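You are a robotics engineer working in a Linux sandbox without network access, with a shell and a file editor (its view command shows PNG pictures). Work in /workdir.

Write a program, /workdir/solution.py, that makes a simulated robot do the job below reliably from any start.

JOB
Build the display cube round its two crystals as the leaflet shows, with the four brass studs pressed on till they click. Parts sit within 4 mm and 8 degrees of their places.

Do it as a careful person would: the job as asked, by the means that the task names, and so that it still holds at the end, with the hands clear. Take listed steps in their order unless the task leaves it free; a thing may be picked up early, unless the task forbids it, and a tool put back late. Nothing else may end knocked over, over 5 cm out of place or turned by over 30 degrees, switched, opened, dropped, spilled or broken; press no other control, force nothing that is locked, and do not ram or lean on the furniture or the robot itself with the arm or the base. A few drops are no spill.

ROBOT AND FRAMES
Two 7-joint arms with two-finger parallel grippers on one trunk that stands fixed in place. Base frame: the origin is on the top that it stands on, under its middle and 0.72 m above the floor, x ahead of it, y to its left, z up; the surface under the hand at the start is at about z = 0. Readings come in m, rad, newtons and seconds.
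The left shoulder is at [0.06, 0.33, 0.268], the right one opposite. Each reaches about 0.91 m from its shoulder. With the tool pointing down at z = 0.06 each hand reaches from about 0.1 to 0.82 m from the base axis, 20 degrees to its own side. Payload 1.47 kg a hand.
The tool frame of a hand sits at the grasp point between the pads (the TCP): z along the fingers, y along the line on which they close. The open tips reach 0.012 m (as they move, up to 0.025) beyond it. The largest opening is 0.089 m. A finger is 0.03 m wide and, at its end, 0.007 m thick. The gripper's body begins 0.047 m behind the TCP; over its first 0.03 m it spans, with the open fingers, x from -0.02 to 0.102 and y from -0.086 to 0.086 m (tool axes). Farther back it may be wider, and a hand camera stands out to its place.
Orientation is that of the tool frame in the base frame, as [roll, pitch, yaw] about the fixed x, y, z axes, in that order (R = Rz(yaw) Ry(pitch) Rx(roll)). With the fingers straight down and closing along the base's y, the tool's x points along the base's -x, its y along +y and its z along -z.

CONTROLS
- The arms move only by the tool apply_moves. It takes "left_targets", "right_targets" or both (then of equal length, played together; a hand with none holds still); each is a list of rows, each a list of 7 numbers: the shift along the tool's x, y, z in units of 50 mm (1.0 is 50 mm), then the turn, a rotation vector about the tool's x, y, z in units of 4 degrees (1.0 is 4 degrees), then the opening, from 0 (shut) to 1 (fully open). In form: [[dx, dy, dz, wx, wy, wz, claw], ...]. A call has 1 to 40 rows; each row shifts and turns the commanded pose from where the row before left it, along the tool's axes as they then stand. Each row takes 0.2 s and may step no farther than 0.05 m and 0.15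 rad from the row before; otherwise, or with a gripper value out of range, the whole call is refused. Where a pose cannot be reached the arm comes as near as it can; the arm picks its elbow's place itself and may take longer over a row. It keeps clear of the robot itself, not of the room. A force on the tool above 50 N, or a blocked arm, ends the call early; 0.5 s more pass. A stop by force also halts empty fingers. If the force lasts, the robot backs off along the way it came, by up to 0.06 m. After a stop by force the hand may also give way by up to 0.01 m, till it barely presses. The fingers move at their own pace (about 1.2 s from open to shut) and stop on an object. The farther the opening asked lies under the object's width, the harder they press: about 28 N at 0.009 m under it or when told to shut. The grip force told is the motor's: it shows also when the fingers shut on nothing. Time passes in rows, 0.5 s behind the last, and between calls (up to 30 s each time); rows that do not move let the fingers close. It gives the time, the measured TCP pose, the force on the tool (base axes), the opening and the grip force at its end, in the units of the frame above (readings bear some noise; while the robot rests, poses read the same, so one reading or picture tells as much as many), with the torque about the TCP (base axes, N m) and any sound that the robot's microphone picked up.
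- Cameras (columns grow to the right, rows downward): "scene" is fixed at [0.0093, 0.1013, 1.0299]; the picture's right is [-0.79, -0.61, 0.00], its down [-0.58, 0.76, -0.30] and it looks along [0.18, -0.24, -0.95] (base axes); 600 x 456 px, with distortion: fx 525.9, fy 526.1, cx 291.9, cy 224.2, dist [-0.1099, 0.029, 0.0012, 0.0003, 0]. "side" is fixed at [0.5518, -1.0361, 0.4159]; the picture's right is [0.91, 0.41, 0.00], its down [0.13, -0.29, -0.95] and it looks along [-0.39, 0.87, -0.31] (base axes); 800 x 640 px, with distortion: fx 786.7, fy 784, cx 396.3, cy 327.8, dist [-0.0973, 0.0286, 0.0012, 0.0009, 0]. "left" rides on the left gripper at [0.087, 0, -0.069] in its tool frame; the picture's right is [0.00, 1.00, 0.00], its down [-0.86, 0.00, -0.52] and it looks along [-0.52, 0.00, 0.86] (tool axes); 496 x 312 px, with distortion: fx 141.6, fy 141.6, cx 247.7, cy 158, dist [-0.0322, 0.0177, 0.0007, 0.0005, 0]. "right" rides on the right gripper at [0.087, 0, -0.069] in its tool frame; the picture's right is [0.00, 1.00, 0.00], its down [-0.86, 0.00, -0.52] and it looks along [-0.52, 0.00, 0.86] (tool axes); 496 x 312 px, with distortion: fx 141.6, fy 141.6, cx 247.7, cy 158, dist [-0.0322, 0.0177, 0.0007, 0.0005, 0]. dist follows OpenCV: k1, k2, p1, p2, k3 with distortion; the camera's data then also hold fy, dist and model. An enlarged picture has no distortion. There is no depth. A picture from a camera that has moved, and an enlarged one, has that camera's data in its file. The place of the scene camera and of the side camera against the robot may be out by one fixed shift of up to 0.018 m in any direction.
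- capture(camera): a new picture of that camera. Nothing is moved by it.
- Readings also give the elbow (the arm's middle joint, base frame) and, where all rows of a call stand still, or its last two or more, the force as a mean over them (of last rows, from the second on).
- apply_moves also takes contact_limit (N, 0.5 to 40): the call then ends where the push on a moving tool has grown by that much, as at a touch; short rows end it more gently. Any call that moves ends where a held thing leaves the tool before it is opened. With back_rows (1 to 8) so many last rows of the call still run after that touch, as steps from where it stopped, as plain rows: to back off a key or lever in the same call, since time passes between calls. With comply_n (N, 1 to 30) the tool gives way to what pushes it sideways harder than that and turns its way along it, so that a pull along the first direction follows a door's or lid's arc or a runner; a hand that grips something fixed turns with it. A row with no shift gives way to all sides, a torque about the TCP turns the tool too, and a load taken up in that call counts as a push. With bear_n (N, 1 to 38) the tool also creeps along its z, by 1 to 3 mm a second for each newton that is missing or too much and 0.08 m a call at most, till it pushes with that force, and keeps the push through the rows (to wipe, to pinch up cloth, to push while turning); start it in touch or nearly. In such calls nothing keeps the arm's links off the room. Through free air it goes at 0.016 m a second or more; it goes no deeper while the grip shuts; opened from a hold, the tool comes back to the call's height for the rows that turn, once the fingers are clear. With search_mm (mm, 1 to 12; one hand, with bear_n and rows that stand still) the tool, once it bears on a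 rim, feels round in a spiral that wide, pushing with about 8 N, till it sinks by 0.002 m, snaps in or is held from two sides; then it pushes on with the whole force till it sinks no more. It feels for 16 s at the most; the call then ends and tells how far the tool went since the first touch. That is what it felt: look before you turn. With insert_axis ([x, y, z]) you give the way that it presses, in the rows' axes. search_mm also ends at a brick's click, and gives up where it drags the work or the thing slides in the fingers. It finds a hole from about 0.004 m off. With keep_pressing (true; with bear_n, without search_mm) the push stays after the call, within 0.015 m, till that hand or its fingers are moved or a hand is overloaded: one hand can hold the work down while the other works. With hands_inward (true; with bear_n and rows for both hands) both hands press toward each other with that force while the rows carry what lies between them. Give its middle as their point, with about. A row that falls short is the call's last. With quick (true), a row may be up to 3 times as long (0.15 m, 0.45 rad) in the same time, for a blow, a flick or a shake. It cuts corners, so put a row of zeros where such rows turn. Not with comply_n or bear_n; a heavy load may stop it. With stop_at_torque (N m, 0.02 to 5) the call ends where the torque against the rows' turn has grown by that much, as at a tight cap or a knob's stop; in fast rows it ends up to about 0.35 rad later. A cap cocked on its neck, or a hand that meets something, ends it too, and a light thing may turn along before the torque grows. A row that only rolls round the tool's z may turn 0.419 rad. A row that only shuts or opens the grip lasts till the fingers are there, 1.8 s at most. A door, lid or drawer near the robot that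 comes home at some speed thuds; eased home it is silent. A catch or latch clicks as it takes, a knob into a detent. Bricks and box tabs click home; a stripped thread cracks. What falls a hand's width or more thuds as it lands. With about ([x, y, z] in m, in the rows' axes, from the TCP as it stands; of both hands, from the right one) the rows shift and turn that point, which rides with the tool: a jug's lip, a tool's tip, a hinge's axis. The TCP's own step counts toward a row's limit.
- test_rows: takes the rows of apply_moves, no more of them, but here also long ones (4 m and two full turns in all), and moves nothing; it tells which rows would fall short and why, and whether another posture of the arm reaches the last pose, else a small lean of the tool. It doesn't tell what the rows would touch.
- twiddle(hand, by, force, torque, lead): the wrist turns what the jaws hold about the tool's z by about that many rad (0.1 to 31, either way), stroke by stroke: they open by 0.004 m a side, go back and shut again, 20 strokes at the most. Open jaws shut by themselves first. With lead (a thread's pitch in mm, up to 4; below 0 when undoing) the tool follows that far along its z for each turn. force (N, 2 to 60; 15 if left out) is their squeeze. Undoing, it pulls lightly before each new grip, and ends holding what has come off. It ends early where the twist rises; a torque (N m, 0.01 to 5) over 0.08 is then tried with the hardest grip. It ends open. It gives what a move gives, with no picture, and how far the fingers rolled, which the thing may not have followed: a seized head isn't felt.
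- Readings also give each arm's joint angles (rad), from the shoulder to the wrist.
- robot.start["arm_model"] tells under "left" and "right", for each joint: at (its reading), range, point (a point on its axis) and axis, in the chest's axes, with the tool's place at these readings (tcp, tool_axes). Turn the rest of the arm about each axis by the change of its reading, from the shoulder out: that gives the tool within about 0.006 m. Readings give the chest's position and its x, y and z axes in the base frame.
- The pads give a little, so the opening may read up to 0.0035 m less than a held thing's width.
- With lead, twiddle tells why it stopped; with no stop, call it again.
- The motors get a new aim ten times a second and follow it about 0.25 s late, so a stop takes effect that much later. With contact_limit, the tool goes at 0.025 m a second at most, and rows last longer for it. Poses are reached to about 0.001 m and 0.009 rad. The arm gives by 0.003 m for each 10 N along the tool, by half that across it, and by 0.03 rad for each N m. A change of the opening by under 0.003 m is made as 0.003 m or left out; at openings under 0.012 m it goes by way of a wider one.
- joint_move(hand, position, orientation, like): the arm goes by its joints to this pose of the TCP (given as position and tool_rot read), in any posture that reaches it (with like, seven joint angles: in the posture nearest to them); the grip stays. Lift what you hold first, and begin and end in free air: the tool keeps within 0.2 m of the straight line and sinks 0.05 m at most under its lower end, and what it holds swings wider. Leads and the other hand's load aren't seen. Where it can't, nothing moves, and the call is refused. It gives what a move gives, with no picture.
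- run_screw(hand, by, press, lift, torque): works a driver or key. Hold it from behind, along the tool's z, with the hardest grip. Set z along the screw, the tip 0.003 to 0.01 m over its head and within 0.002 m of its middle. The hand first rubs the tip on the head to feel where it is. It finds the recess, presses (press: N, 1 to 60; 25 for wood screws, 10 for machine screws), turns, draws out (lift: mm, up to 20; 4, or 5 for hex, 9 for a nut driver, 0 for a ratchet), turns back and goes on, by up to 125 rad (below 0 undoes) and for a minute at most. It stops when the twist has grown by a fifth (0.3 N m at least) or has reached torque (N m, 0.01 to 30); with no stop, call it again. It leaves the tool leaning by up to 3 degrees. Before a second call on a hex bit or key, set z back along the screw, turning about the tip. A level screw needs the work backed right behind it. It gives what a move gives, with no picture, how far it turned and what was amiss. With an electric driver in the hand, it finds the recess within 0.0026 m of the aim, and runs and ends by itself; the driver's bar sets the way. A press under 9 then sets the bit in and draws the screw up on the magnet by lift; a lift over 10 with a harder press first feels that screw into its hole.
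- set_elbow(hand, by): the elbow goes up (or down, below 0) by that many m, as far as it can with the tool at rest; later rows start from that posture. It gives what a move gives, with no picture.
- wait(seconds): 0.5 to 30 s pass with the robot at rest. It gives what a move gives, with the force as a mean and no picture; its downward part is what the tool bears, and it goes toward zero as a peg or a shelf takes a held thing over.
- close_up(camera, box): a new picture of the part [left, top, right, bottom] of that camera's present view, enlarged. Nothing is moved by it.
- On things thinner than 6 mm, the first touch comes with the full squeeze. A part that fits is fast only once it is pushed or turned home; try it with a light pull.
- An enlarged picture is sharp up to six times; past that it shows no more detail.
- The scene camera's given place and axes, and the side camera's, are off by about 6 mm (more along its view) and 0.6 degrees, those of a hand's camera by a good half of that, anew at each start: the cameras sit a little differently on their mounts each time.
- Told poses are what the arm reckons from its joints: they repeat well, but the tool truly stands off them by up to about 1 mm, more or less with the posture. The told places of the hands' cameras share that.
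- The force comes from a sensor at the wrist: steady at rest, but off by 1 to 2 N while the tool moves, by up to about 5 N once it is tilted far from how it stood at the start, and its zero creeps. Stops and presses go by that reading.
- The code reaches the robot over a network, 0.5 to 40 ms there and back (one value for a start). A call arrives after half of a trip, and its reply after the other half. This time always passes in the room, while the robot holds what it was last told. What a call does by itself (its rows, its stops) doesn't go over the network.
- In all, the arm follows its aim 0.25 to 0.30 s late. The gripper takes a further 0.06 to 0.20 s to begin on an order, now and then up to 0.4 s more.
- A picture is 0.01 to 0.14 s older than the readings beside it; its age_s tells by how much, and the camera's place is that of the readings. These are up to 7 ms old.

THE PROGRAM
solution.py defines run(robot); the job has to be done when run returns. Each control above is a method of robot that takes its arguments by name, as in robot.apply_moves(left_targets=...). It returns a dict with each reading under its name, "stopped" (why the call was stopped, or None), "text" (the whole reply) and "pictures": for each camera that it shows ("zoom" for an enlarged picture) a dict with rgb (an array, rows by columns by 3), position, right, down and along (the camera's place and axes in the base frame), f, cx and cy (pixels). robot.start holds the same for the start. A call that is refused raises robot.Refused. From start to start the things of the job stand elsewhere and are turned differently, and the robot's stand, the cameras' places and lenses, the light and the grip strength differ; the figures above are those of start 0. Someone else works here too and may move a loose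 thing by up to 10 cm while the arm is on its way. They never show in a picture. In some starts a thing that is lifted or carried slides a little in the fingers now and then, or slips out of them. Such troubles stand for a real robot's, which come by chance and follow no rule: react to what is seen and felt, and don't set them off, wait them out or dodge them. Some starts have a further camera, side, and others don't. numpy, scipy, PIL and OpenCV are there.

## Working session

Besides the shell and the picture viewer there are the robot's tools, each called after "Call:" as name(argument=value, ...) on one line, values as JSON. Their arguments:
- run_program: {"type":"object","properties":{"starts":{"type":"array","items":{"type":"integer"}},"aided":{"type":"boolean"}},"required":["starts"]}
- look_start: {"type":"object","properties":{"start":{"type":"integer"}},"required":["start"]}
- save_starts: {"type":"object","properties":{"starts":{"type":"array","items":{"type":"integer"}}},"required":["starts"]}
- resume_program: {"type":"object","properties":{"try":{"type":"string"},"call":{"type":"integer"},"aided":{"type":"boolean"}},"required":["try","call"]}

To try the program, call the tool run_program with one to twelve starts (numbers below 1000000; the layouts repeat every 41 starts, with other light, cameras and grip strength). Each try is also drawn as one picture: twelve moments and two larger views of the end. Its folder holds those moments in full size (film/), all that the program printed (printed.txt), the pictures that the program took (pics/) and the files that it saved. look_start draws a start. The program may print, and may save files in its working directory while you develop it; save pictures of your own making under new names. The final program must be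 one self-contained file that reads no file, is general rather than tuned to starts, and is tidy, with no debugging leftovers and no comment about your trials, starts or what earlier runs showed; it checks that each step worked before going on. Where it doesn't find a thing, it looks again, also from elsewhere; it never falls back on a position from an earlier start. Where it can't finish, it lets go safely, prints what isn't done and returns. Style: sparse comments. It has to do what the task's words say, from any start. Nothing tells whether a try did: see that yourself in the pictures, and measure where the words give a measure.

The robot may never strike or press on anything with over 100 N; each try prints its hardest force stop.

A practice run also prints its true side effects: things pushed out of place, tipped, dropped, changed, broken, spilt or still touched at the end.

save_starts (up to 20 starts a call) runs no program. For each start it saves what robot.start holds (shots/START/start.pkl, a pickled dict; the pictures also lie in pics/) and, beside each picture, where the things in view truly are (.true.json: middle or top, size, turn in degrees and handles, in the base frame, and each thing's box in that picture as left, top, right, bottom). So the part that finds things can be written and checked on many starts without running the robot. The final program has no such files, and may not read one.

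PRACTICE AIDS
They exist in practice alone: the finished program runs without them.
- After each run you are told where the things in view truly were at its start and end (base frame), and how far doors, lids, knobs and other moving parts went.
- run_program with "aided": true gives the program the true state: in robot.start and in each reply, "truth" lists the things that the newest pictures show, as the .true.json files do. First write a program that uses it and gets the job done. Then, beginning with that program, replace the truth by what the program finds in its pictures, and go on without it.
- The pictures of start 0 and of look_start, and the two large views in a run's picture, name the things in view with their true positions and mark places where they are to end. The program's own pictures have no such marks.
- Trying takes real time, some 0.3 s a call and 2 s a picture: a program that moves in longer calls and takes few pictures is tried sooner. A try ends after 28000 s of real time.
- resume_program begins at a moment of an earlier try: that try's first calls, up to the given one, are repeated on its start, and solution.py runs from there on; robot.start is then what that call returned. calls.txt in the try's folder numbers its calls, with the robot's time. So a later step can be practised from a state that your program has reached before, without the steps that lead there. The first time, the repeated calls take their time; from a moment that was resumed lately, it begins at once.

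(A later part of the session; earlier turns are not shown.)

```bash
cd /workdir && cat src/e_parts.py src/f_world.py src/g_see.py
```

```text
# ---------------------------------------------------------------- the kit

FLOOR, RIM = .018, .04  # heights of the plinth's top and of its channels
RING_X, RING_Y = .031, -.008
SIDE_X, BACK_Y, TAB_Y = .0782, .0555, .032
GLASS, PANE_HEIGHT, MIRROR_HEIGHT = .005, .1, .112
CLIP_BODY, CLIP_TOP = .016, .03
RACK_FLOOR = .01
SLOTS = [flat(0, .1, np.pi / 2, RACK_FLOOR), flat(-.04, -.05, 0, RACK_FLOOR), flat(.04, -.05, 0, RACK_FLOOR)]
LEAFLET = frame((0, -.0955, 0), rot([1.08, 0, 0]))  # its face: x across, y up the page


def plinth_shape():
    slab = brick(.199, .135, 0, FLOOR)
    channels = [brick(.012, .0976, FLOOR, RIM, x=x) for x in (-SIDE_X, SIDE_X)]
    channels.append(brick(.1366, .012, FLOOR, RIM, y=BACK_Y))
    edges = slab.edges("any", lowest=1)[:4] + [e for c in channels for e in loop(c.rings[1], "bright")]
    for x in (-RING_X, RING_X):
        edges += loop(circle(.0172, .0251, x, RING_Y), "bright") + loop(circle(.0135, .0251, x, RING_Y), "bright", -1)
    return Shape(channels + [slab], edges, .0031)


def crystal_shape(cue, *profile):
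    body = turned(*profile)
    return Shape([body, turned((.0125, 0), (.0125, .009))], body.edges(cue, lowest=1), .002)


def stud_shape():
    body = turned((.00615, 0), (.008, .0021), (.008, .011), (.0055, .0157))
    return Shape([body], body.edges("warm") + loop(body.rings[-1], "any"), .0012)


def clip_shape():
    body = brick(.0132, .02, 0, CLIP_BODY)
    pin = turned((.0025, CLIP_BODY), (.0025, .026), (.0008, CLIP_TOP))
    return Shape([body, pin], body.edges("any", lowest=1) + loop(body.rings[1], "any") + pin.edges("any", lowest=3)
                 + loop(circle(.0008, CLIP_TOP, n=8), "any"), .001)


def pane_shape(length, height, tabs_at=()):
    tabs = [Solid(oblong(GLASS, .012, height, y=y), oblong(GLASS, .012, .1076, y=y), oblong(.003, .01, .1088, y=y))
            for y in tabs_at]
    pane = brick(GLASS, length, .024, height)
    edges = [e for tab in tabs for e in tab.edges("teal", lowest=1)]
    edges += loop(pane.rings[1], "teal") + pane.edges("teal", lowest=2)
    return Shape(tabs, edges, .002, [pane]) if tabs else Shape([pane], edges, .0025)


def foot_shape(kind):
    pane = brick(GLASS, kind.body[0][1], 0, PANE_HEIGHT)
    return Shape([pane], pane.edges("teal"), .004, least=12)


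def top_shape():
    pane, knob = brick(.188, .104, 0, GLASS), turned((.008, GLASS), (.01, .01), (.01, .025), (.008, .027))
    edges = pane.edges("teal") + loop(knob.rings[-1], "any")
    edges += [e for x in (-.078, .078) for y in (-TAB_Y, TAB_Y) for e in loop(circle(.0061, GLASS, x, y), "bright", -1)]
    return Shape([knob], edges, .004, [pane])


def rack_shape():
    board = brick(.19, .26, 0, RACK_FLOOR)
    rims = [put(T, oblong(GLASS, *size)) for T, size in zip(SLOTS, ((.13, MIRROR_HEIGHT), *[(.09, PANE_HEIGHT)] * 2))]
    return Shape([board], board.edges("warm") + [e for rim in rims for e in loop(rim, "teal")], .006)


def leaflet_shape():
    page, normal = put(LEAFLET, oblong(.421, .299, 0, y=.1495)), LEAFLET[:3, 2]
    edges = [(a, b, normal, normal, np.cross(b - a, normal), False, "any") for a, b in zip(page, np.roll(page, -1, 0))]
    return Shape([], edges, .012, [Solid(oblong(.42, .193, 0), oblong(.42, .01, .265, y=.05))])


class Kind:
    """body: boxes as size x, size y, from z, to z, rounding; depth: how far the part sinks into its place."""

    def __init__(self, name, shape, body, count=1, depth=0.0, grips=(), spare_grips=()):
        self.name, self.shape, self.body, self.count = name, shape, body, count
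        self.depth, self.grips, self.spare_grips = depth, grips, spare_grips
        self.height = max(b[3] for b in body)
        self.radius = max(np.hypot(b[0] / 2 - b[4], b[1] / 2 - b[4]) + b[4] for b in body)
        self.round = body[0][4] > 0
        self.upright_pane = self.height > .1 > self.radius
        self.lift = max(self.height + .015, .06)
        self.tilts = (0, .25, -.25, .5) if self.upright_pane else (0, .2, -.2)

    def balls(self):
        grids = [np.meshgrid(*[np.linspace(a, b, int((b - a) / .02) + 2)
                               for a, b in ((-x / 2 + r / 2, x / 2 - r / 2), (-y / 2 + r / 2, y / 2 - r / 2),
                                            (z0 + .004, z1))], [.0085]) for x, y, z0, z1, r in self.body]
        return np.vstack([np.stack(g, -1).reshape(-1, 4) for g in grids])


# The hand's yaw on the part (None for any), the part's width there, heights of the finger tips and the grip's middle.
Grip = namedtuple("Grip", "yaw width tips hold")
ACROSS, ALONG = np.pi / 2, 0.0

PLINTH = Kind("plinth", plinth_shape(), [(.2, .136, 0, .025, 0)])
RACK = Kind("rack", rack_shape(), [(.19, .26, 0, .028, 0)])
SHEET = Kind("leaflet", leaflet_shape(), [(.42, .193, 0, .265, 0)])
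TALL = Kind("tall crystal", crystal_shape("purple", (.01285, .009), (.0144, .0306), (.0122, .0514), (.001, .0697)),
            [(.029, .029, 0, .07, .0145)], 1, .007, [Grip(None, .0285, .016, .033)])
SQUAT = Kind("squat crystal", crystal_shape("warm", (.012, .0093), (.0188, .0212), (.0187, .0315), (.009, .0426)),
             [(.038, .038, 0, .043, .019)], 1, .007, [Grip(None, .0375, .013, .028)])
MIRROR = Kind("mirror", pane_shape(.13, MIRROR_HEIGHT), [(GLASS, .13, 0, MIRROR_HEIGHT, 0)], 1, .022,
              [Grip(ACROSS, GLASS, .076, .096)])
SIDE = Kind("side pane", pane_shape(.09, PANE_HEIGHT, (-TAB_Y, TAB_Y)), [(GLASS, .09, 0, .109, 0)], 2, .022,
            [Grip(ACROSS, GLASS, .066, .086)])
CLIP = Kind("clip", clip_shape(), [(.0132, .02, 0, CLIP_BODY, 0), (.005, .005, 0, CLIP_TOP, .0025)], 4, .009,
            [Grip(ACROSS, .0132, .003, .01), Grip(ALONG, .02, .003, .01)], [Grip(None, .005, .018, .024)])
TOP = Kind("top pane", top_shape(), [(.188, .104, 0, GLASS, 0), (.02, .02, 0, .027, .01)], 1, .014,
           [Grip(ACROSS, .022, .008, .018)], [Grip(None, .022, .008, .018)])
STUD = Kind("stud", stud_shape(), [(.016, .016, 0, .016, .008)], 4, .009, [Grip(None, .016, .0025, .009)])


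class Part:
    def __init__(self, kind, pose):
        self.kind, self.pose = kind, pose
        self.placed = False

    @property
    def at(self):
        return self.pose[:3, 3]

    def corners(self):
        return put(self.pose, self.kind.shape.corners)

    def blocks(self):
        T = self.pose
        if self.kind is SHEET:
            return [block(T @ LEAFLET, (0, .14, -.076), (.43, .33, .16))]
        blocks = [block(T, (0, 0, (z0 + z1) / 2), (x, y, z1 - z0), r) for x, y, z0, z1, r in self.kind.body]
        if self.kind is PLINTH:
            blocks += [block(T, (x, 0, RIM / 2), (.012, .097, RIM)) for x in (-SIDE_X, SIDE_X)]
            blocks += [block(T, (0, BACK_Y, RIM / 2), (.136, .012, RIM))]
        return blocks


def grasp(grip, yaw, tilt):
    """The tool's pose in the part's frame; a tilted hand takes a low part nearer to the fingers' lower corner."""
    R = down(yaw, tilt)
    aside = .009 * min(abs(tilt) / .5, 1) if grip.hold - grip.tips < .012 else 0.0
    back = (grip.hold - grip.tips - (.015 - aside) * np.sin(abs(tilt))) / np.cos(tilt)
    return frame(grip.hold * UP - R @ vec(-np.sign(tilt) * aside, 0, tip_of(grip.width) - back), R)


# ---------------------------------------------------------------- the work place

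# tool: the tool in the part's frame; away: the straight way out from there; posture: the arm at that way's far end.
Way = namedtuple("Way", "cost arm grip yaw tilt tool away opening posture")


class Bench:
    """The robot, the things round it, and the ways to reach them."""

    def __init__(self, robot):
        self.robot = robot
        self.arms = left, right = [Arm(robot, name) for name in HANDS]
        left.other, right.other = right, left
        left.stand = right.stand = self.stand = stand_blocks([arm.kin.shoulder for arm in self.arms])
        self.parts, self.builders = [], []
        self.rng = np.random.default_rng(0)

    def every(self, kind):
        return [p for p in self.parts if p.kind is kind]

    def the(self, kind):
        return next(iter(self.every(kind)), None)

    def holder(self, part):
        return next((arm for arm in self.arms if arm.load and arm.load.part is part), None)

    def shift(self, part, pose):
        """Notes a part's new pose; what is built on the plinth goes along with that."""
        change = pose @ inv(part.pose)
        for p in self.parts:
            if p is part or (p.placed and part.kind is PLINTH):
                p.pose = change @ p.pose

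    def blinds(self, view, posture=None):
        """The robot as balls that may hide things from this camera."""
        balls = [[.006 - .224 * z, 0, .1 + z, .034] for z in np.arange(0, .7, .03)]
        balls += [[-.14, 0, .8, .09], [0, 0, .02, .056], [0, 0, .07, .05]]
        balls += [[x, 0, .1, .036] for x in (-.07, -.035, .03, .055)]
        for arm in self.arms:
            x, y, _ = arm.kin.shoulder
            balls += [[x, y, z, .056] for z in (.04, .08, .12, .16)] + [[x, y, 0, .07], [x - .065, y, .025, .04]]
            balls += list((arm.body(posture)[:len(LINK)] if arm is view.arm else arm.body()) + [0, 0, 0, .008])
            if arm.load:
                load, T = arm.load.part.kind.balls(), view.tool if arm is view.arm else arm.T
                balls += list(np.c_[put(T @ arm.load.pose, load[:, :3]), load[:, 3] + .005])
        balls = np.array(balls)
        return balls[norm(balls[:, :3] - view.T[:3, 3]) > balls[:, 3] + .01]

    def walls(self):
        """Bounds the work place, which lies before the leaflet: what is behind and beside it is kept clear of."""
        blocks = [block(frame(), (-1.35, 0, 0), (2, 6, 4))]
        if self.the(SHEET) is None:
            return blocks + [block(frame(), (1.6, 0, 0), (2, 6, 4)), block(frame(), (0, 1.47, 0), (6, 2, 4))]
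        T = self.the(SHEET).pose
        left = min(-.6, put(inv(T), self.arms[0].kin.shoulder)[0] - .14)
        return blocks + [block(T, (0, 1.1, 0), (6, 2, 4)), block(T, (left - 1, 0, 0), (2, 6, 4)),
                         block(T, (1.66, 0, 0), (2, 3, .32)), block(T, (1.55, 0, 0), (2, .26, .62))]

    def obstacles(self, without=None, above=0.0):
        blocks = [b for p in self.parts if p is not without and not self.holder(p) for b in p.blocks()] + self.walls()
        return [b for b in blocks if inv(b[0])[2, 3] + np.abs(b[0][:3, 2]) @ b[1] > above]

    def resting(self, arm):
        """A folded posture, turned as far out of the other arm's way as the room allows."""
        q = np.tile(vec(0, -.5, 0, 1.9, 0, 1.74, 0), (9, 1))
        q[:, 0] = np.linspace(-1.2, .4, 9)
        space = Space(arm, self.obstacles(), MAX_GAP, alone=True)
        return q[np.argmax(np.minimum(space.room(q), .012))]

    def way(self, arm, part, pose, grip, yaws, tilt, tight=False):
        """The best way for this hand to come in on the part standing at pose, or None."""
        opening = grip.width + (.009 if tight else .016)
        space = Space(arm, self.obstacles(part, pose[2, 3] + grip.tips - .001), opening,
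                      margin=.0015 if tight else .004, other=self.resting(arm.other))
        tools = np.array([grasp(grip, yaw, tilt) for yaw in yaws])
        free = np.flatnonzero(space.hand_room(pose @ tools) > 0)
        if not len(free) or norm(pose[:2, 3] - arm.kin.shoulder[:2]) > .9:
            return None
        for i, q, cost in space.postures(pose @ tools[free], arm.q)[:10]:
            goal = pose @ tools[free[i]]
            slanted = [-goal[:3, 2]] if abs(tilt) > .25 and not (part.placed or part.kind.upright_pane) else []
            for direction in [UP] + slanted:
                away = part.kind.lift * direction
                outside = space.slide(q, moved(goal, away))
                if outside is not None:
                    return Way(cost, arm, grip, yaws[free[i]], tilt, tools[free[i]], away, opening, outside)
        return None

    @staticmethod
    def yaws(yaw, tight=False):
        return np.linspace(0, 2 * np.pi, 24 if tight else 12, False) if yaw is None else [yaw, yaw + np.pi]

    def carry_plan(self, part, target, arms, tight=False, relay=False):
        """The best way to pick the part such that the same grip can also set it down at target."""
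        kind, best, price = part.kind, None, np.inf
        for tilt in (0, .3, -.3, .55, .8, 1) if relay else kind.tilts:
            for arm in arms:
                for rank, grip in enumerate([*kind.grips, *(kind.spare_grips if relay else ())]):
                    extra = 2 * abs(tilt) + .5 * rank
                    pick = extra + .4 < price and self.way(arm, part, part.pose, grip, self.yaws(grip.yaw, tight),
                                                           tilt, tight)
                    if not pick or pick.cost + extra + .2 > price:
                        continue
                    place = self.way(arm, part, target, grip, self.yaws(None if relay else grip.yaw), tilt, tight)
                    if place and pick.cost + place.cost + extra < price:
                        best, price = pick, pick.cost + place.cost + extra
        return best

    def free_spots(self, part):
        """Open places on the table, the roomiest near the plinth first."""
        x, y = np.meshgrid(np.arange(-.42, .48, .02), np.arange(-.5, -.14, .02))
        spots = put(self.the(SHEET).pose, np.c_[x.ravel(), y.ravel(), np.full(x.size, .004)])
        room = np.min([distance(b, spots) for b in self.obstacles(part) + self.stand], 0) - part.kind.radius
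        folded = np.min([norm(spots[:, :2] - at) for at in ([0, 0], *[a.kin.shoulder[:2] for a in self.arms])], 0)
        worth = np.minimum(room, .06) + .3 * np.minimum(folded, .22) - .05 * norm(spots - self.the(PLINTH).at)
        chosen = []
        for k in np.argsort(-worth):
            if room[k] > .02 and all(norm(spots[k] - c) > .05 for c in chosen):
                chosen.append(spots[k])
        return [flat(*c[:2]) for c in chosen[:6]]

    def relay_plan(self, part, target, tight):
        """For a part that no one grip can bring to its place: a way to pick it, and a spot to take it from anew."""
        home = part.pose
        for spot in self.free_spots(part):
            part.pose = spot
            onward = self.carry_plan(part, target, self.builders)
            part.pose = home
            pick = onward and self.carry_plan(part, spot, self.arms, tight, relay=True)
            if pick:
                return pick, spot
        return None, None

    def plan(self, part, target):
        """A way to pick the part, and the spot where it must first be set down, if any."""
        for tight in (False, True):
            pick, spot = self.carry_plan(part, target, self.builders, tight), None
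            if not pick and not part.kind.upright_pane:
                pick, spot = self.relay_plan(part, target, tight)
            if pick:
                return pick, spot
        raise Trouble(f"no hand can take the {part.kind.name}")


# ---------------------------------------------------------------- finding things in pictures

CELL = .005
GRID = np.stack(np.meshgrid(np.arange(-.25, 1.0, CELL), np.arange(-1.0, 1.0, CELL), [0.0]), -1)[:, :, 0]
TABLE = vec(.06, -.15, 4.7)
TINTS = {  # red, blue and brightness against the table's, and their spreads
    PLINTH: ((-.1, .17, -.6), (.07, .08, .45)), RACK: ((.16, -.22, .3), (.07, .11, .45)),
    TOP: ((-.17, .11, .3), (.06, .07, .45)), SHEET: ((-.075, .11, .28), (.04, .05, .3))}


def hidden(eye, points, balls):
    """Which points lie behind any of the balls, seen from eye."""
    rays, centres = (points - eye).astype(np.float32), (balls[:, :3] - eye).astype(np.float32)
    along = unit(rays) @ centres.T
    aside = (centres ** 2).sum(1) - along ** 2
    return ((along > 0) & (along < norm(rays)[:, None] + balls[:, 3]) & (aside < balls[:, 3] ** 2)).any(1)


def in_sight(view, points, balls):
    eye = view.T[:3, 3]
    seen = ~hidden(eye, points, balls)
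    for solid, T in gripper_screens(view):
        seen &= ~solid.hides(put(inv(T), points), put(inv(T), eye))
    return seen


def silhouette(view, solids, pose, margin=0.0):
    mask = np.zeros(view.rgb.shape[:2], np.uint8)
    for solid in solids:
        points = round_about(put(pose, solid.rings.reshape(-1, 3)), margin)
        if (put(inv(view.T), points)[:, 2] > .01).all():
            cv2.fillConvexPoly(mask, cv2.convexHull(view.pixels(points).round().astype(np.int32)), 1)
    return mask > 0


class Look:
    """A picture, where the robot leaves it open, and its colours against the table's."""

    def __init__(self, view, balls, table=None):
        self.view = view
        uv = np.stack(np.meshgrid(*[np.arange(1.5, n, 4) for n in view.size]), -1)
        self.ground = view.on_level(uv, 0.0).reshape(*uv.shape[:2], 3)
        seen = in_sight(view, self.ground.reshape(-1, 3), balls).reshape(uv.shape[:2])
        view.open = self.fine(cv2.erode(seen.astype(np.float32), np.ones((3, 3)))) > .5
        tone = np.dstack([*view.chroma(), np.log(cv2.GaussianBlur(view.layer("bright"), (0, 0), .7) + 14)])
        if table is None:
            samples = self.coarse(tone)[seen & (norm((self.ground[..., :2] - [.22, 0]) / [.24, .6]) < 1)]
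            table = np.median(np.vstack([samples, TABLE]), 0)
            for width in (.07, .05, .04):
                alike = samples[norm(samples[:, :2] - table[:2]) < width]
                table = np.median(alike, 0) if len(alike) > 20 else table
        self.table, self.tone = table, (tone - table).astype(np.float32)

    def fine(self, image):
        return cv2.resize(image.astype(np.float32), self.view.rgb.shape[1::-1])

    def coarse(self, image):
        return cv2.resize(image.astype(np.float32), self.ground.shape[1::-1], interpolation=cv2.INTER_AREA)

    def likeness(self, centre, spread):
        return np.exp(-.25 * (((self.tone - centre) / spread) ** 2).sum(-1) ** 1.5).astype(np.float32)

    def from_above(self, image, z):
        uv = self.view.pixels(GRID + z * UP).astype(np.float32)
        return cv2.remap(image * self.view.open, uv[..., 0], uv[..., 1], cv2.INTER_LINEAR)

    def blobs(self, bare):
        """Patches of the bare table that differ in colour from what is round them: kind, pixels, middle."""
        tone, share, table = self.coarse(self.tone), self.coarse(bare), 0
        for spread in (3, 1.5, 1):
            weight = share * np.exp(-norm((tone - table) / vec(.04, .05, .25) / spread) ** 2 / 2) + 1e-6
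            table = cv2.GaussianBlur(tone * weight[..., None], (0, 0), 5) / cv2.GaussianBlur(weight, (0, 0), 5)[..., None]
        red, blue, bright = np.moveaxis(cv2.GaussianBlur(self.tone - self.fine(table), (0, 0), 1), -1, 0)
        tints = {TALL: (blue > .3) & (red > .08), STUD: red - blue > .22,
                 CLIP: (blue - red > .11 - np.maximum(bright - .2, 0) / 3) & (np.abs(blue + red - .1) < .16) & (bright > -.35)}
        for kind, tint in tints.items():
            tint = cv2.morphologyEx((tint & bare).astype(np.uint8), cv2.MORPH_CLOSE, np.ones((3, 3)))
            _, labels, stats, middles = cv2.connectedComponentsWithStats(tint)
            depths = put(inv(self.view.T), self.view.on_level(middles, .012))[:, 2]
            areas = stats[:, cv2.CC_STAT_AREA] * (depths / self.view.f[0]) ** 2
            for k in np.flatnonzero((areas[1:] > 6e-5) & (areas[1:] < 3e-3)) + 1:
                yield SQUAT if kind is STUD and areas[k] > 6.5e-4 else kind, labels == k, middles[k]


def patches(kind):
    """Level oblongs (z, size x, size y, middle y, weight) that show the kind's colour, or the table round it."""
    if kind is SHEET:
        found = [(0, .42, .04, -.12, -1.5)]
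        for z in (.02, .06, .11, .18):
            y = put(LEAFLET, [0, z / LEAFLET[2, 1], 0])[1]
            found += [(z, .42, .025, y, 2), (z, .5, .025, y, -1)]
        return found
    x, y, *_ = kind.body[0]
    return [({PLINTH: FLOOR, RACK: RACK_FLOOR, TOP: GLASS}[kind], *patch)
            for patch in ((x, y, 0, 2), (x + .05, y + .05, 0, -1))]


def scan(kind, looks, allowed, count=4):
    """The poses on the table at which the pictures show most of the kind's colour and least round it."""
    shapes = patches(kind)
    evidence = [look.likeness(*TINTS[kind]) - look.likeness(0, (.045, .055, .5)) for look in looks]
    maps = {}
    for z in {s[0] for s in shapes}:
        seen = sum(look.from_above(np.ones_like(e), z) for look, e in zip(looks, evidence))
        maps[z] = sum(look.from_above(e, z) for look, e in zip(looks, evidence)) / np.maximum(seen, 1)
    reach = int((kind.radius + .05) / CELL)
    cells = np.stack(np.meshgrid(*[np.arange(-reach, reach + 1) * CELL] * 2), -1)
    yaws = np.radians(np.arange(-165, -14, 5) if kind is SHEET else np.arange(0, 180, 5))
    scores = []
    for yaw in yaws:
        local = cells @ rz(yaw)[:2, :2]
        kernels = {z: sum(w * (np.abs(local - [0, y]) < vec(sx, sy) / 2).all(-1)
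                          for level, sx, sy, y, w in shapes if level == z).astype(np.float32) for z in maps}
        scores.append(sum(cv2.filter2D(maps[z], -1, k, borderType=cv2.BORDER_CONSTANT) for z, k in kernels.items())
                      / sum(np.abs(k).sum() for k in kernels.values()))
    best, turn = np.where(allowed, np.max(scores, 0), -1), np.argmax(scores, 0)
    found = []
    for _ in range(count):
        k = np.unravel_index(best.argmax(), best.shape)
        found.append((best[k], flat(*GRID[k][:2], yaws[turn[k]])))
        best[norm(GRID - GRID[k]) < .05] = -1
    return found


Sighting = namedtuple("Sighting", "merit kind pose")


def align(kind, views, pose, reach, step, turns=(0,)):
    """Seeks a part that stands upright near pose, by its edges; turns are in degrees."""
    score, pose = sweep(kind.shape, views, pose, reach, step, np.radians(turns))
    give = (2 * step, 2 * step, 1e-5, 1e-5, 1e-5, 1e-5 if kind.round else .06)
    pose, quality = fit(kind.shape, views, pose, give, (.001 + 1.2 * step, .0008 + .7 * step, .001 + .5 * step))
    return Sighting(score * quality, kind, pose)


def slide_between(shape, pose, before, after):
    """How far a held part has sunk between two pictures from the hand, and how alike they then are."""
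    v, u = np.nonzero(silhouette(before, shape.solids, pose, .0008))
    if len(v) < 50:
        return 0.0, 0.0
    eye, middle, rays = before.T[:3, 3], put(pose, shape.solids[0].rings.mean((0, 1))), before.rays(np.c_[u, v])
    points = eye + rays * np.clip((middle[2] - eye[2]) / rays[:, 2], 0, 1.3 * norm(middle - eye))[:, None]
    old, new = (np.sqrt(norm(view.slopes("any", 1.5)[1])) for view in (before, after))
    slides, alike = np.arange(-.006, .0141, .00025), []
    for slide in slides:
        x, y = before.pixels(points - slide * UP).round().clip(0, before.size - 1).astype(int).T
        alike.append(np.corrcoef(old[v, u], new[y, x])[0, 1])
    best = np.argmax(np.nan_to_num(alike) - 12 * np.abs(slides))
    return slides[best], alike[best]
```

```bash
cd /workdir && cat src/h_move.py src/hh_find.py
```

```text
# ---------------------------------------------------------------- moving about

class Mover(Bench):
    def space(self, arm, margin):
        load = None
        if arm.load:
            load = arm.load.part.kind.balls()
            load[:, :3] = put(arm.load.pose, load[:, :3])
        return Space(arm, self.obstacles(arm.load and arm.load.part), load=load, margin=margin)

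    def confirm_hold(self, arm):
        if arm.load and not arm.holding():
            part, arm.load = arm.load.part, None
            part.pose = flat(*arm.T[:2, 3])
            log("  DROPPED", part.kind.name, mm(arm.T), arm.reply["stopped"])  # DEBUG
            raise Lost(part)

    def travel(self, arm, posture):
        """Takes the arm, with what it holds, to this posture by a clear route."""
        for _ in range(4):
            path = (self.space(arm, .012).route(arm.q, posture, self.rng)
                    or self.space(arm, .006).route(arm.q, posture, self.rng))
            if path is None:
                break
            there = arm.swing(path, self.space(arm, .006))
            self.confirm_hold(arm)
            if there:
                return
        arm.shunned.append(posture)
        raise NoWay(f"the {arm.name} arm finds no way")

    def rise(self, arm):
        """Takes the hand straight up from among the things, as far as that is clear."""
        for height in (.2, .16, .12):
            goal = moved(arm.T, (height - arm.T[2, 3]) * UP)
            if height > arm.T[2, 3] + .01 and self.space(arm, 0).slide(arm.q, goal) is not None:
                arm.glide(goal)
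                return

    def make_room(self, arm):
        rest = self.resting(arm.other)
        if np.abs(arm.other.q - rest).max() > .2:
            if Space(arm.other, []).room(rest)[0] < .01:
                self.travel(arm, self.resting(arm))
            self.travel(arm.other, rest)

    def calibrate(self, arm):
        """Finds how the hand's camera sits on its mount, by looking at the plinth from several sides."""
        plinth = self.the(PLINTH)
        self.make_room(arm)
        arm.grip(MAX_GAP)
        space = Space(arm, self.obstacles(), margin=.012)
        stations = []
        for k in range(6):
            tilt, back = ((0, vec(.05, 0, .085)), (.6, vec(0, 0, .15)))[k % 2]
            turns = [down(k * np.pi / 3 + d, tilt) for d in (0, .3, -.3)]
            goals = [frame(plinth.at + (RIM + rise) * UP - R @ back, R) for rise in (0, .04) for R in turns]
            found = space.postures(goals, stations[-1] if stations else arm.q)
            stations += [min(found, key=lambda f: f[2] + .1 * f[0])[1]] if found else []
        if len(stations) < 4:
            return
        sights, known = [], plinth.pose
        for posture in sorted(stations, key=lambda q: q[6]):
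            self.travel(arm, posture)
            view = arm.zoom(round_about(plinth.corners(), .005))
            _, pose = sweep(PLINTH.shape, [view], plinth.pose, .021, .003, np.radians([-4, 0, 4]))
            pose, quality = fit(PLINTH.shape, [view], pose, (.01, .01, .006, .01, .01, .05),
                                (.006, .004, .003, .002, .001))
            snap("cal", view, (PLINTH.shape, pose))  # DEBUG
            log("cal", arm.name, mm(pose), round(quality, 2))  # DEBUG
            if quality < .7:
                raise Lost(plinth)
            sights.append((view, match(PLINTH.shape, view, pose, .001)))
            plinth.pose = flat(*pose[:2, 3], yaw_of(pose))
        spread = vec(.004, .004, .004, .008, .008, .008, .01, .01, .001, .002, .002, .05)

        def errors(x):
            pose, mount = plinth.pose @ nudge(x[6:] * spread[6:]), nudge(x[:6] * spread[:6])
            return np.concatenate([.3 * x] + [.3 * misfit(v, pose, m, v.told @ mount) for v, m in sights])

        best = least_squares(errors, np.zeros(12), loss="soft_l1", f_scale=.5)
        log("mount", best.x * spread * 1e3, np.median(np.abs(best.fun)) / .3, np.percentile(np.abs(best.fun), 90) / .3)  # DEBUG
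        if np.percentile(np.abs(best.fun), 85) > .3 * 1.6:
            raise Lost(plinth)
        arm.mount = best.x[:6] * spread[:6]
        seen = plinth.pose @ nudge(best.x[6:] * spread[6:])
        shift = seen[:3, 3] - known[:3, 3]
        if not self.builders or norm(shift) > .005:
            shift[:2] = 0
        arm.bias = arm.bias + shift
        arm.T, arm.aim = moved(arm.T, -shift), moved(arm.aim, -shift)
        plinth.pose = flat(*(seen[:3, 3] - shift)[:2], yaw_of(seen))
        log("bias", arm.bias * 1e3, mm(plinth.pose))  # DEBUG
        self.builders.append(arm)


# ---------------------------------------------------------------- looking round

BIG, PANES, SMALL = (PLINTH, RACK, TOP), (MIRROR, SIDE), (TALL, SQUAT, STUD, CLIP)
KIT = BIG + PANES + SMALL


class Finder(Mover):
    lost = None

    def look(self, view, table=None):
        return Look(view, self.blinds(view), table)

    def first_look(self):
        """Finds the leaflet, which marks out the work place."""
        looks = [self.look(View(self.robot.start["pictures"][a.name], a)) for a in self.arms]
        looks.append(self.look(View(self.robot.start["pictures"]["scene"])))
        ahead = norm((GRID[..., :2] - [.3, 0]) / [.4, .8]) < 1
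        plinth = scan(PLINTH, looks, ahead, 1)[0][1]
        found = [sweep(SHEET.shape, [look.view for look in looks], pose, (.1, .03), .01, np.radians(range(-8, 9, 2)))
                 for _, pose in scan(SHEET, looks, ahead & (norm(GRID - plinth[:3, 3]) < .6), 3)]
        self.parts.append(Part(SHEET, max(found, key=lambda f: f[0])[1]))

    def in_view(self, view, cells, posture=None):
        """Which of these places on the table the camera shows well."""
        eye = view.T[:3, 3]
        seen = view.inside(view.pixels(cells), 8) & (norm(cells - eye) < 1.6 * eye[2])
        seen &= in_sight(view, cells, self.blinds(view, posture) + [0, 0, 0, .012])
        for part in self.parts:
            if part.kind.height > .06 and not self.holder(part):
                seen &= ~part.kind.shape.bulk.hides(put(inv(part.pose), cells), put(inv(part.pose), eye))
        return seen

    def next_outlook(self, cells, wanted, used):
        """The arm and posture whose camera shows most of what is wanted, from a place not used yet."""
        sheet, best = self.the(SHEET).pose, (0.0, None, None)
        for arm in self.arms:
            spots = [put(sheet, [x, y, .38]) for x in np.arange(-.3, .5, .13) for y in (-.24, -.36, -.48, -.6)]
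            spots = [p for p in spots if .18 < norm(p[:2] - arm.kin.shoulder[:2]) < .56
                     and all(norm(p - eye) > .05 for eye in used)]
            turns = [down(yaw_of(sheet) + k * np.pi / 2, .8) for k in range(4)]
            goals = [frame(p - R @ arm.eye[:3, 3], R) for p in spots for R in turns]
            tried = set()
            for i, q, cost in self.space(arm, .02).postures(goals, arm.q) if goals else ():
                if i not in tried:
                    tried.add(i)
                    gain = wanted @ self.in_view(arm.camera_at(goals[i]), cells, q) / (1.5 + cost)
                    best = max(best, (gain, arm, q), key=lambda b: b[0])
        return best[1:]

    def look_round(self, near=None):
        """Pictures of the work place from one outlook after another: the whole view and its enlarged parts."""
        x, y = np.meshgrid(np.arange(-.42, .56, .025), np.arange(-.68, -.04, .025))
        cells = put(self.the(SHEET).pose, np.c_[x.ravel(), y.ravel(), np.full(x.size, .005)])
        cells = cells[np.min([distance(b, cells) for b in self.stand + self.the(SHEET).blocks()], 0) > 0]
        wanted, used = np.where(cells[:, 0] > -.02, 1.0, .2), []
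        if near is not None:
            wanted *= np.where(norm(cells[:, :2] - near[:2]) < .14, 1, .03)
        for arm in self.arms:
            self.rise(arm)
        for _ in range(9):
            arm, posture = self.next_outlook(cells, wanted, used)
            if arm is None:
                return
            used.append(put(arm.kin.fk(posture), arm.eye[:3, 3]))
            try:
                self.travel(arm, posture)
            except NoWay:
                continue
            whole = self.look(arm.view())
            seen = self.in_view(whole.view, cells)
            uv, size, tiles = whole.view.pixels(cells), whole.view.size * .36, []
            least = .02 * (wanted @ seen)
            for corner in np.stack(np.meshgrid(*[[0, .32, .64]] * 2), -1).reshape(-1, 2) * whole.view.size:
                inside = seen & ((uv > corner + 2) & (uv < corner + size - 2)).all(1)
                if wanted @ inside > least:
                    tiles.append(self.look(arm.view([*map(float, corner), *map(float, corner + size)]), whole.table))
            around = whole.view.pixels(round_about(np.vstack([cells, cells + .03 * UP]), .015))
            wanted[seen] *= np.where(whole.view.inside(around).reshape(8, -1).all(0), .15, .7)[seen]
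            log("outlook", arm.name, mm(whole.view.T), len(tiles), (wanted > .5).sum(), arm.reply["time"])  # DEBUG
            yield whole, tiles

    def work_zone(self, points):
        x, y, _ = np.moveaxis(put(inv(self.the(SHEET).pose), points), -1, 0)
        return (x > -.5) & (x < .58) & (y > -.75) & (y < .06) & (points[..., 0] > -.09)

    def spot_big(self, kind, whole, tiles):
        views = [tile.view for tile in tiles]
        turns = [a + b for a in (-6, -3, 0, 3, 6) for b in range(0, 360, {PLINTH: 180, RACK: 90, TOP: 360}[kind])]
        last = [(.5, self.lost.pose)] if self.lost and self.lost.kind is kind else []
        for score, pose in scan(kind, [whole], self.work_zone(GRID), 2) + last:
            if score > .25:
                seen = align(kind, views, pose, .036, .004, turns)
                yield seen._replace(merit=seen.merit * np.sqrt(score))

    def spot_panes(self, rack, tiles):
        """The panes that stand in the slots of a rack at this pose."""
        for kind, slot in zip((MIRROR, SIDE, SIDE), SLOTS):
            seen = align(kind, [tile.view for tile in tiles], rack @ slot, .01, .002, (-2, 0, 2))
            if seen.merit > .2:
                yield seen._replace(pose=rack @ slot)

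    def spot_small(self, tile):
        view = tile.view
        bare = view.open & (tile.fine(self.work_zone(tile.ground)) > .5)
        for part in self.parts:
            if part.placed or part.kind not in SMALL:
                bare &= ~silhouette(view, part.kind.shape.bodies, part.pose, .003)
        for kind, blob, middle in tile.blobs(bare):
            at = view.on_level(middle, .55 * kind.height)[0]
            seen = align(kind, [view], flat(*at[:2]), .008, .001, [0] if kind.round else range(0, 180, 10))
            shape = silhouette(view, kind.shape.solids, seen.pose)
            if shape.any() and bare[shape].mean() > .75 and blob[shape].mean() > .22:
                yield seen._replace(merit=seen.merit * shape[blob].mean() ** 2)

    def missing(self, kinds):
        return [kind for kind in kinds if len(self.every(kind)) < kind.count]

    def adopt(self, sightings, least):
        """Takes the best sightings for parts, as long as they are short of the kit and stand free."""
        for merit, kind, pose in sorted(sightings, key=lambda s: -s.merit):
            log("   seen", kind.name, round(merit, 2), mm(pose)) if merit > .12 else 0  # DEBUG
            gap = .018 if kind in SMALL else .04
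            if merit > least and self.missing([kind]) and all(
                    norm(pose[:3, 3] - p.at) > gap for p in self.parts if (p.kind in SMALL) == (kind in SMALL)):
                self.parts.append(Part(kind, pose))

    def renew_rack(self, outlooks):
        """Finds the rack together with the panes that are still in it."""
        out = sum(p.placed or self.holder(p) is not None for p in self.parts if p.kind in PANES)
        found = []
        for whole, tiles in outlooks:
            for rack in self.spot_big(RACK, whole, tiles):
                panes = list(self.spot_panes(rack.pose, tiles))
                found += [(rack.merit + sum(p.merit for p in panes), [rack, *panes])] * (len(panes) + out == len(SLOTS))
        if found:
            self.parts = [p for p in self.parts if p.placed or self.holder(p) or p.kind not in (RACK, *PANES)]
            self.parts += [Part(s.kind, s.pose) for s in max(found, key=lambda f: f[0])[1]]

    def recognise(self, outlooks, fresh):
        """Adds the missing parts from these pictures; tells whether the kit is complete then."""
        self.adopt([s for kind in self.missing((PLINTH, TOP)) for o in fresh for s in self.spot_big(kind, *o)], .18)
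        if self.missing(PANES):
            self.renew_rack(fresh)
        if self.missing(SMALL) and not self.missing(BIG):
            self.adopt([s for _, tiles in outlooks for tile in tiles for s in self.spot_small(tile)], .28)
        return not self.missing(KIT)

    def survey(self, near=None):
        """Looks round till all of the kit is found; gives the pictures."""
        outlooks = []
        for outlook in self.look_round(near):
            outlooks.append(outlook)
            if self.recognise(outlooks, [outlook]):
                return outlooks
        raise Trouble("can't find the " + ", the ".join(kind.name for kind in self.missing(KIT)))

    def review(self, outlooks):
        """Goes through the pictures again, now that the cameras' mounts are known."""
        sheet, known = self.the(SHEET), self.parts
        views = [tile.view for _, tiles in outlooks for tile in tiles]
        pose, quality = fit(SHEET.shape, views, sheet.pose, (.01, .01, 1e-5, 1e-5, 1e-5, .02), (.015, .01, .006))
        log("leaflet", mm(sheet.pose), mm(pose), quality)  # DEBUG
        sheet.pose = pose if quality > .5 else sheet.pose
        self.parts = [sheet, self.the(PLINTH)]
        if not self.recognise(outlooks, outlooks):
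            self.parts = known

    def find_again(self, part):
        self.parts.remove(part)
        self.lost = part
        self.survey(part.at)
        if part.kind is PLINTH:
            found = self.the(PLINTH)
            self.parts[self.parts.index(found)] = part
            self.shift(part, found.pose)

    def prepare(self):
        self.first_look()
        for _ in range(4):
            self.parts, self.builders = [self.the(SHEET)], []
            outlooks = self.survey()
            log("surveyed", *[(p.kind.name[:2], terr(p.kind, p.pose)) for p in self.parts])  # DEBUG
            try:
                for arm in self.arms:
                    self.calibrate(arm)
            except (Lost, NoWay) as trouble:
                log("LOST", trouble)  # DEBUG
                continue
            self.review(outlooks)
            log("reviewed", *[(p.kind.name[:2], terr(p.kind, p.pose)) for p in self.parts])  # DEBUG
            return
        raise Trouble("the plinth can't be measured")
```

```bash
cd /workdir && cat src/i_job.py
```

```text
# ---------------------------------------------------------------- handling parts

class Load:
    def __init__(self, part, way, pose):
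        self.part, self.way, self.pose, self.home = part, way, pose, part.pose
        self.across = 1 if way.grip.yaw == ALONG else 0  # the part's axis along which the fingers close
        self.box = self.view = self.taken = None  # its picture and pose when it was taken
        self.slide = 0.0


class Handler(Finder):
    def sight(self, arm, part):
        """Measures a loose part from where the hand is; tells whether it is there."""
        kind = part.kind
        view = arm.zoom(round_about(part.corners(), .012))
        turns = [0] if kind.round else np.radians(np.arange(-90, 90, 7.5) if kind is CLIP else [-4, -2, 0, 2, 4])
        reach, give = .012, (.003, .003, 1e-5, 1e-4, 1e-4, 1e-4 if kind.round else .06)
        if kind.upright_pane:
            reach, give = (.01, 0), (.003, 1e-4, 1e-5, 1e-4, .02, .06)
        score, pose = sweep(kind.shape, [view], part.pose, reach, .001, turns)
        pose, quality = fit(kind.shape, [view], pose, give)
        snap("sight " + kind.name, view, (kind.shape, pose))  # DEBUG
        log("  sight", kind.name, mm(pose), "off", mm(inv(part.pose) @ pose), round(score, 2), round(quality, 2), terr(kind, pose))  # DEBUG
        if quality > .45:
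            part.pose = pose
        return quality > .45

    def pick(self, part, target):
        """Takes the part up; gives the arm, and the spot where the part must first be set down, if any."""
        kind = part.kind
        for _ in range(5):
            way, spot = self.plan(part, target)
            arm = way.arm
            log("pick", kind.name, arm.name, way.tilt, way.grip.width, round(way.opening - way.grip.width, 3), "relay" if spot is not None else "", max(a.reply["time"] for a in self.arms))  # DEBUG
            self.make_room(arm)
            arm.grip(way.opening)
            self.travel(arm, way.posture)
            planned = part.pose
            if not self.sight(arm, part):
                arm.shunned.append(way.posture)
                raise Lost(part)
            if norm(planned[:3, 3] - part.at) < .004 and norm(turn_between(planned, part.pose)) < .08:
                break
        goal = part.pose @ way.tool
        outside = moved(goal, way.away)
        if arm.glide(outside) and arm.glide(goal, contact_limit=6):
            arm.grip(0)
            if kind.round:
                part.pose = part.pose @ flat(0, 0, way.yaw - ACROSS)
            arm.load = Load(part, way, inv(arm.T) @ part.pose)
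        log("  gap", arm.gap, arm.force, mm(inv(goal) @ arm.T), arm.reply["stopped"])  # DEBUG
        if not (arm.load and arm.holding()):
            arm.load = None
            arm.shunned.append(way.posture)
            arm.grip(way.opening)
            arm.glide(outside)
            raise Lost(part)
        self.centre_load(arm)
        arm.glide(outside, step=.012)
        log("  lifted", arm.gap, arm.force, arm.reply["stopped"])  # DEBUG
        self.confirm_hold(arm)
        return arm, spot

    def centre_load(self, arm):
        """The fingers square the part up and centre it; the picture tells where along them it lies."""
        load = arm.load
        kind, side = load.part.kind, load.across
        pose = load.pose.copy()
        pose[1, 3] = 0
        axis = pose[:3, side] * np.sign(pose[1, side])
        if load.way.grip.yaw is not None or kind.round:
            pose[:3, :3] = rot(np.cross(axis, [0, 1, 0])) @ pose[:3, :3]
        load.box = arm.camera_at(arm.T).box_round(round_about(load.part.corners(), .008))
        load.view = arm.view(load.box)
        give = vec(.001, 1e-5 if kind.upright_pane else .001, 1e-5, 1e-4, 1e-4, 1e-4)
        give[side] = .0005
        seen, quality = fit(kind.shape, [load.view], arm.T @ pose, give)
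        snap("grip " + kind.name, load.view, (kind.shape, seen))  # DEBUG
        log("  grip", mm(inv(arm.T @ pose) @ seen), round(quality, 2), terr(kind, seen))  # DEBUG
        load.pose = inv(arm.T) @ seen if quality > .45 else pose
        load.taken = arm.T @ load.pose

    def check_load(self, arm):
        """Notes how far the part has slid in the fingers."""
        self.confirm_hold(arm)
        load = arm.load
        view = arm.view(load.box)
        slide, alike = slide_between(load.part.kind.shape, load.taken, load.view, view)
        if alike > .3:
            load.pose = inv(arm.T) @ moved(arm.T @ load.pose, (load.slide - slide) * UP)
            load.slide = slide
        snap("load " + load.part.kind.name, view, (load.part.kind.shape, arm.T @ load.pose))  # DEBUG
        log("  load", round(slide * 1e3, 1), round(alike, 2), arm.gap, terr(load.part.kind, arm.T @ load.pose))  # DEBUG

    def check_foot(self, arm):
        """Measures the foot of a pane that hangs from the fingers."""
        kind, pose = arm.load.part.kind, arm.T @ arm.load.pose
        shape, ends = foot_shape(kind), put(pose, np.outer([-.5, .5], [0, kind.body[0][1], 0]))
        view = arm.zoom(ends[[np.argmin(norm(ends - put(arm.T, arm.eye[:3, 3])))]])
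        _, seen = sweep(shape, [view], pose, (.001, .009), .0005)
        seen, quality = fit(shape, [view], seen, (.0005, .002, 1e-5, 1e-5, 1e-5, 1e-5), (.001, .0007))
        snap("foot " + kind.name, view, (shape, seen))  # DEBUG
        log("  foot", mm(inv(pose) @ seen), round(quality, 2), terr(kind, seen))  # DEBUG
        if quality > .5:
            arm.load.pose = inv(arm.T) @ seen

    def bring(self, arm, target, any_turn=False):
        """Carries the load to above its place; gives the part's turn there and the way out."""
        load = arm.load
        grip, part = load.way.grip, load.part
        self.make_room(arm)
        yaws = self.yaws(None if any_turn else grip.yaw)
        way = (self.way(arm, part, target, grip, yaws, load.way.tilt)
               or self.way(arm, part, target, grip, yaws, load.way.tilt, tight=True))
        if not way:
            raise Stuck(f"the {part.kind.name} can't be brought to its place")
        self.travel(arm, way.posture)
        return flat(0, 0, way.yaw - (ACROSS if part.kind.round else load.way.yaw)), way

    def let_go(self, arm, way):
        load = arm.load
        arm.press(arm.T, 1)
        self.confirm_hold(arm)
        load.part.pose = arm.T @ load.pose
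        arm.grip(way.opening)
        arm.load = None
        arm.glide(moved(arm.aim, way.away), step=.012)

    def set_down(self, arm, spot):
        part = arm.load.part
        turn, way = self.bring(arm, spot, any_turn=not part.kind.upright_pane)
        self.check_load(arm)
        goal = spot @ turn @ inv(arm.load.pose)
        arm.glide(moved(goal, (.026 if part.kind.upright_pane else .008) * UP))
        arm.glide(moved(goal, -.005 * UP), step=.001, contact_limit=3)
        log("  set down", mm(inv(spot @ turn) @ arm.T @ arm.load.pose), arm.force, arm.reply["stopped"])  # DEBUG
        self.let_go(arm, way)
        part.pose = flat(*part.at[:2], yaw_of(part.pose), spot[2, 3])

    def put_aside(self, arm):
        """Sets the load down again: a pane in its slot, anything else on an open spot or where it came from."""
        load = arm.load
        for spot in ([] if load.part.kind.upright_pane else self.free_spots(load.part)) + [load.home]:
            try:
                return self.set_down(arm, spot)
            except (Stuck, NoWay):
                continue
        raise Trouble(f"there is nowhere to put the {load.part.kind.name}")


# ---------------------------------------------------------------- the job

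class Place:
    """Where one part belongs: on the part of another place, or midway between several."""

    def __init__(self, kind, bases, offset):
        self.kind, self.bases, self.offset, self.part = kind, bases, offset, None

    def pose(self):
        poses = [base.part.pose @ self.offset for base in self.bases]
        at = np.array([T[:3, 3] for T in poses])
        if len(poses) == 1:
            return flat(*at[0, :2], yaw_of(poses[0]), at[0, 2])
        along = at[2:].mean(0) - at[:2].mean(0)
        return flat(*at.mean(0)[:2], np.arctan2(along[1], along[0]), at[:, 2].mean())


class Job(Handler):
    def __init__(self, robot):
        super().__init__(robot)
        self.ground = ground = Place(PLINTH, [], None)
        sides = [Place(SIDE, [ground], flat(x, 0, 0, FLOOR)) for x in (-SIDE_X, SIDE_X)]
        clips = [Place(CLIP, [side], flat(0, y, 0, PANE_HEIGHT)) for side in sides for y in (-TAB_Y, TAB_Y)]
        self.places = [Place(TALL, [ground], flat(-RING_X, RING_Y, 0, FLOOR)),
                       Place(SQUAT, [ground], flat(RING_X, RING_Y, 0, FLOOR)),
                       Place(MIRROR, [ground], flat(0, BACK_Y, np.pi / 2, FLOOR)), *sides, *clips,
                       Place(TOP, clips, flat(0, 0, 0, CLIP_BODY)),
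                       *[Place(STUD, [clip], flat(0, 0, 0, CLIP_BODY + GLASS)) for clip in clips]]

    def screens(self, arm, without=None):
        found = [(s, p.pose) for p in self.parts if p.placed and p is not without for s in p.kind.shape.solids]
        if arm.load and arm.load.part is not without:
            found += [(s, arm.T @ arm.load.pose) for s in arm.load.part.kind.shape.solids]
        return found

    def measure(self, arm, part, view, reach):
        """Measures the plinth, or a part that is already on it; tells whether it was seen."""
        kind, screens, windows = part.kind, self.screens(arm, part), (.0015, .001, .0007)
        give = {PLINTH: vec(.001, .001, 1e-5, 1e-5, 1e-5, .005), SIDE: vec(.0005, .001, 1e-5, 1e-5, .015, .005),
                CLIP: vec(.002, .002, 1e-5, 1e-5, 1e-5, .02), TOP: vec(.002, .002, .001, .005, .005, .01)
                }.get(kind, vec(.001, .001, .001, .01, .01, 1e-5 if kind.round else .01))
        if kind.upright_pane and abs(put(inv(part.pose), view.T[:3, 3])[0]) < .03:
            give[1], reach = 1e-5, (reach, 0)
        pose, quality = fit(kind.shape, [view], part.pose, give, windows, screens)
        _, start = sweep(kind.shape, [view], part.pose, reach, .001, screens=screens)
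        other, merit = fit(kind.shape, [view], start, give, windows, screens)
        if merit > quality + .12:
            pose, quality = other, merit
        snap("measure " + kind.name, view, (kind.shape, pose))  # DEBUG
        log("  measure", kind.name, mm(inv(self.the(PLINTH).pose) @ pose), round(quality, 2), terr(kind, pose))  # DEBUG
        if quality > .4:
            self.shift(part, pose)
        return quality > .4

    def fit_in(self, arm, place):
        part, plinth = arm.load.part, self.the(PLINTH)
        kind = part.kind
        turn, way = self.bring(arm, place.pose())
        if not self.measure(arm, plinth, arm.zoom(plinth.corners()), .006):
            arm.shunned.append(way.posture)
            raise Lost(plinth)
        play = .0035 if kind is STUD else .002
        arm.heard = ""

        def goal(height):
            return moved(place.pose() @ flat(*aside) @ turn @ inv(arm.load.pose), height * UP)

        def short():
            self.confirm_hold(arm)
            log("  at", mm(inv(place.pose() @ turn) @ arm.T @ arm.load.pose), arm.force, arm.gap)  # DEBUG
            if (arm.T @ arm.load.pose)[2, 3] - place.pose()[2, 3] > play:
                self.check_load(arm)
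            return (arm.T @ arm.load.pose)[2, 3] - place.pose()[2, 3]

        for aside in .0013 * vec([0, 0], [0, 0], [0, 1], [0, -1], [1, 0], [-1, 0], [1, 1], [-1, -1], [1, -1], [-1, 1]):
            arm.glide(goal(kind.depth + .018), step=.012)
            self.check_load(arm)
            if kind.upright_pane:
                self.check_foot(arm)
            view = arm.zoom(round_about(np.vstack([base.part.corners() for base in place.bases]), .005))
            for base in place.bases:
                self.measure(arm, base.part, view, .003)
            arm.glide(goal(kind.depth + .004), step=.006)
            arm.glide(goal(-.003), step=.001, contact_limit=3)
            if short() < kind.depth - .002 or kind in SMALL:
                arm.bear_down(goal(0), 4)
                arm.bear_down(goal(0), 7)
                if short() > play + .001 and kind in SMALL:
                    arm.feel_in(10)
                if short() < play:
                    break
            log("  MISSED")  # DEBUG
            arm.glide(moved(arm.aim, .015 * UP), step=.005)
        else:
            arm.glide(goal(kind.lift), step=.012)
            raise Stuck(f"the {kind.name} doesn't go in")
        self.let_go(arm, way)
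        part.pose = moved(part.pose, (place.pose()[2, 3] - part.at[2]) * UP)
        self.measure(arm, part, arm.zoom(round_about(part.corners(), .01)), .003)
        if kind is STUD:
            self.click_home(arm, part)
        part.placed, place.part = True, part

    def click_home(self, arm, stud):
        """Presses the stud on with the shut fingertips."""
        R, above = arm.aim[:3, :3], arm.aim
        for _ in range(2):
            if "snap" in arm.heard:
                return
            pose = frame(stud.at + STUD.height * UP - tip_of(0) * R[:, 2], R)
            arm.grip(0)
            arm.glide(moved(pose, .012 * UP))
            arm.glide(moved(pose, -.004 * UP), step=.002, contact_limit=4)
            log("  touch", mm(inv(pose) @ arm.T), arm.force)  # DEBUG
            for force in (7, 13, 19, 25, 31, 36):
                arm.press(pose, force)
                log("  press", force, mm(inv(pose) @ arm.T), arm.force)  # DEBUG
                if "snap" in arm.heard:
                    break
            arm.press(pose, 1)
            arm.glide(above)
            arm.grip(.04)
            self.measure(arm, stud, arm.zoom(round_about(stud.corners(), .01)), .003)
        if "snap" not in arm.heard:
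            raise Stuck("the stud doesn't click")

    def install(self, place):
        arm = next((a for a in self.arms if a.load), None)
        for _ in range(3):
            if arm is None:
                loose = [p for p in self.every(place.kind) if not p.placed]
                arm, spot = self.pick(min(loose, key=lambda p: norm(p.at - place.pose()[:3, 3])), place.pose())
                if spot is not None:
                    self.set_down(arm, spot)
                    arm = None
        if arm:
            self.fit_in(arm, place)

    def recover(self, trouble):
        if isinstance(trouble, Lost):
            tell(self.robot, trouble.part.kind.name)  # DEBUG
            self.find_again(trouble.part)
        elif isinstance(trouble, Stuck):
            for arm in self.arms:
                if arm.load:
                    self.put_aside(arm)

    def build(self):
        self.prepare()
        self.ground.part = self.the(PLINTH)
        for place in self.places:
            trouble = None
            for _ in range(8):
                try:
                    self.recover(trouble)
                    self.install(place)
                    trouble = None
                except (Lost, Stuck, NoWay) as new:
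                    log("LOST" if isinstance(new, Lost) else "TROUBLE", new)  # DEBUG
                    trouble = new
                if place.part:
                    break
            else:
                raise trouble or Trouble(f"the {place.kind.name} doesn't get to its place")

    def stand_back(self):
        """Sets down what a hand still holds and takes both hands away."""
        for arm in sorted(self.arms, key=lambda a: a.load is None):
            try:
                if arm.load:
                    self.put_aside(arm)
                self.rise(arm)
                self.make_room(arm.other)
            except Trouble as trouble:
                print(trouble)


def run(robot):
    robot = Spy(robot)  # DEBUG
    job = Job(robot)
    try:
        job.build()
    except (Trouble, robot.Refused) as trouble:
        print("stopped:", trouble)
    job.stand_back()
    left = [place.kind.name for place in job.places if place.part is None]
    print("not done: " + ", ".join(left) if left else "the cube is built")
```

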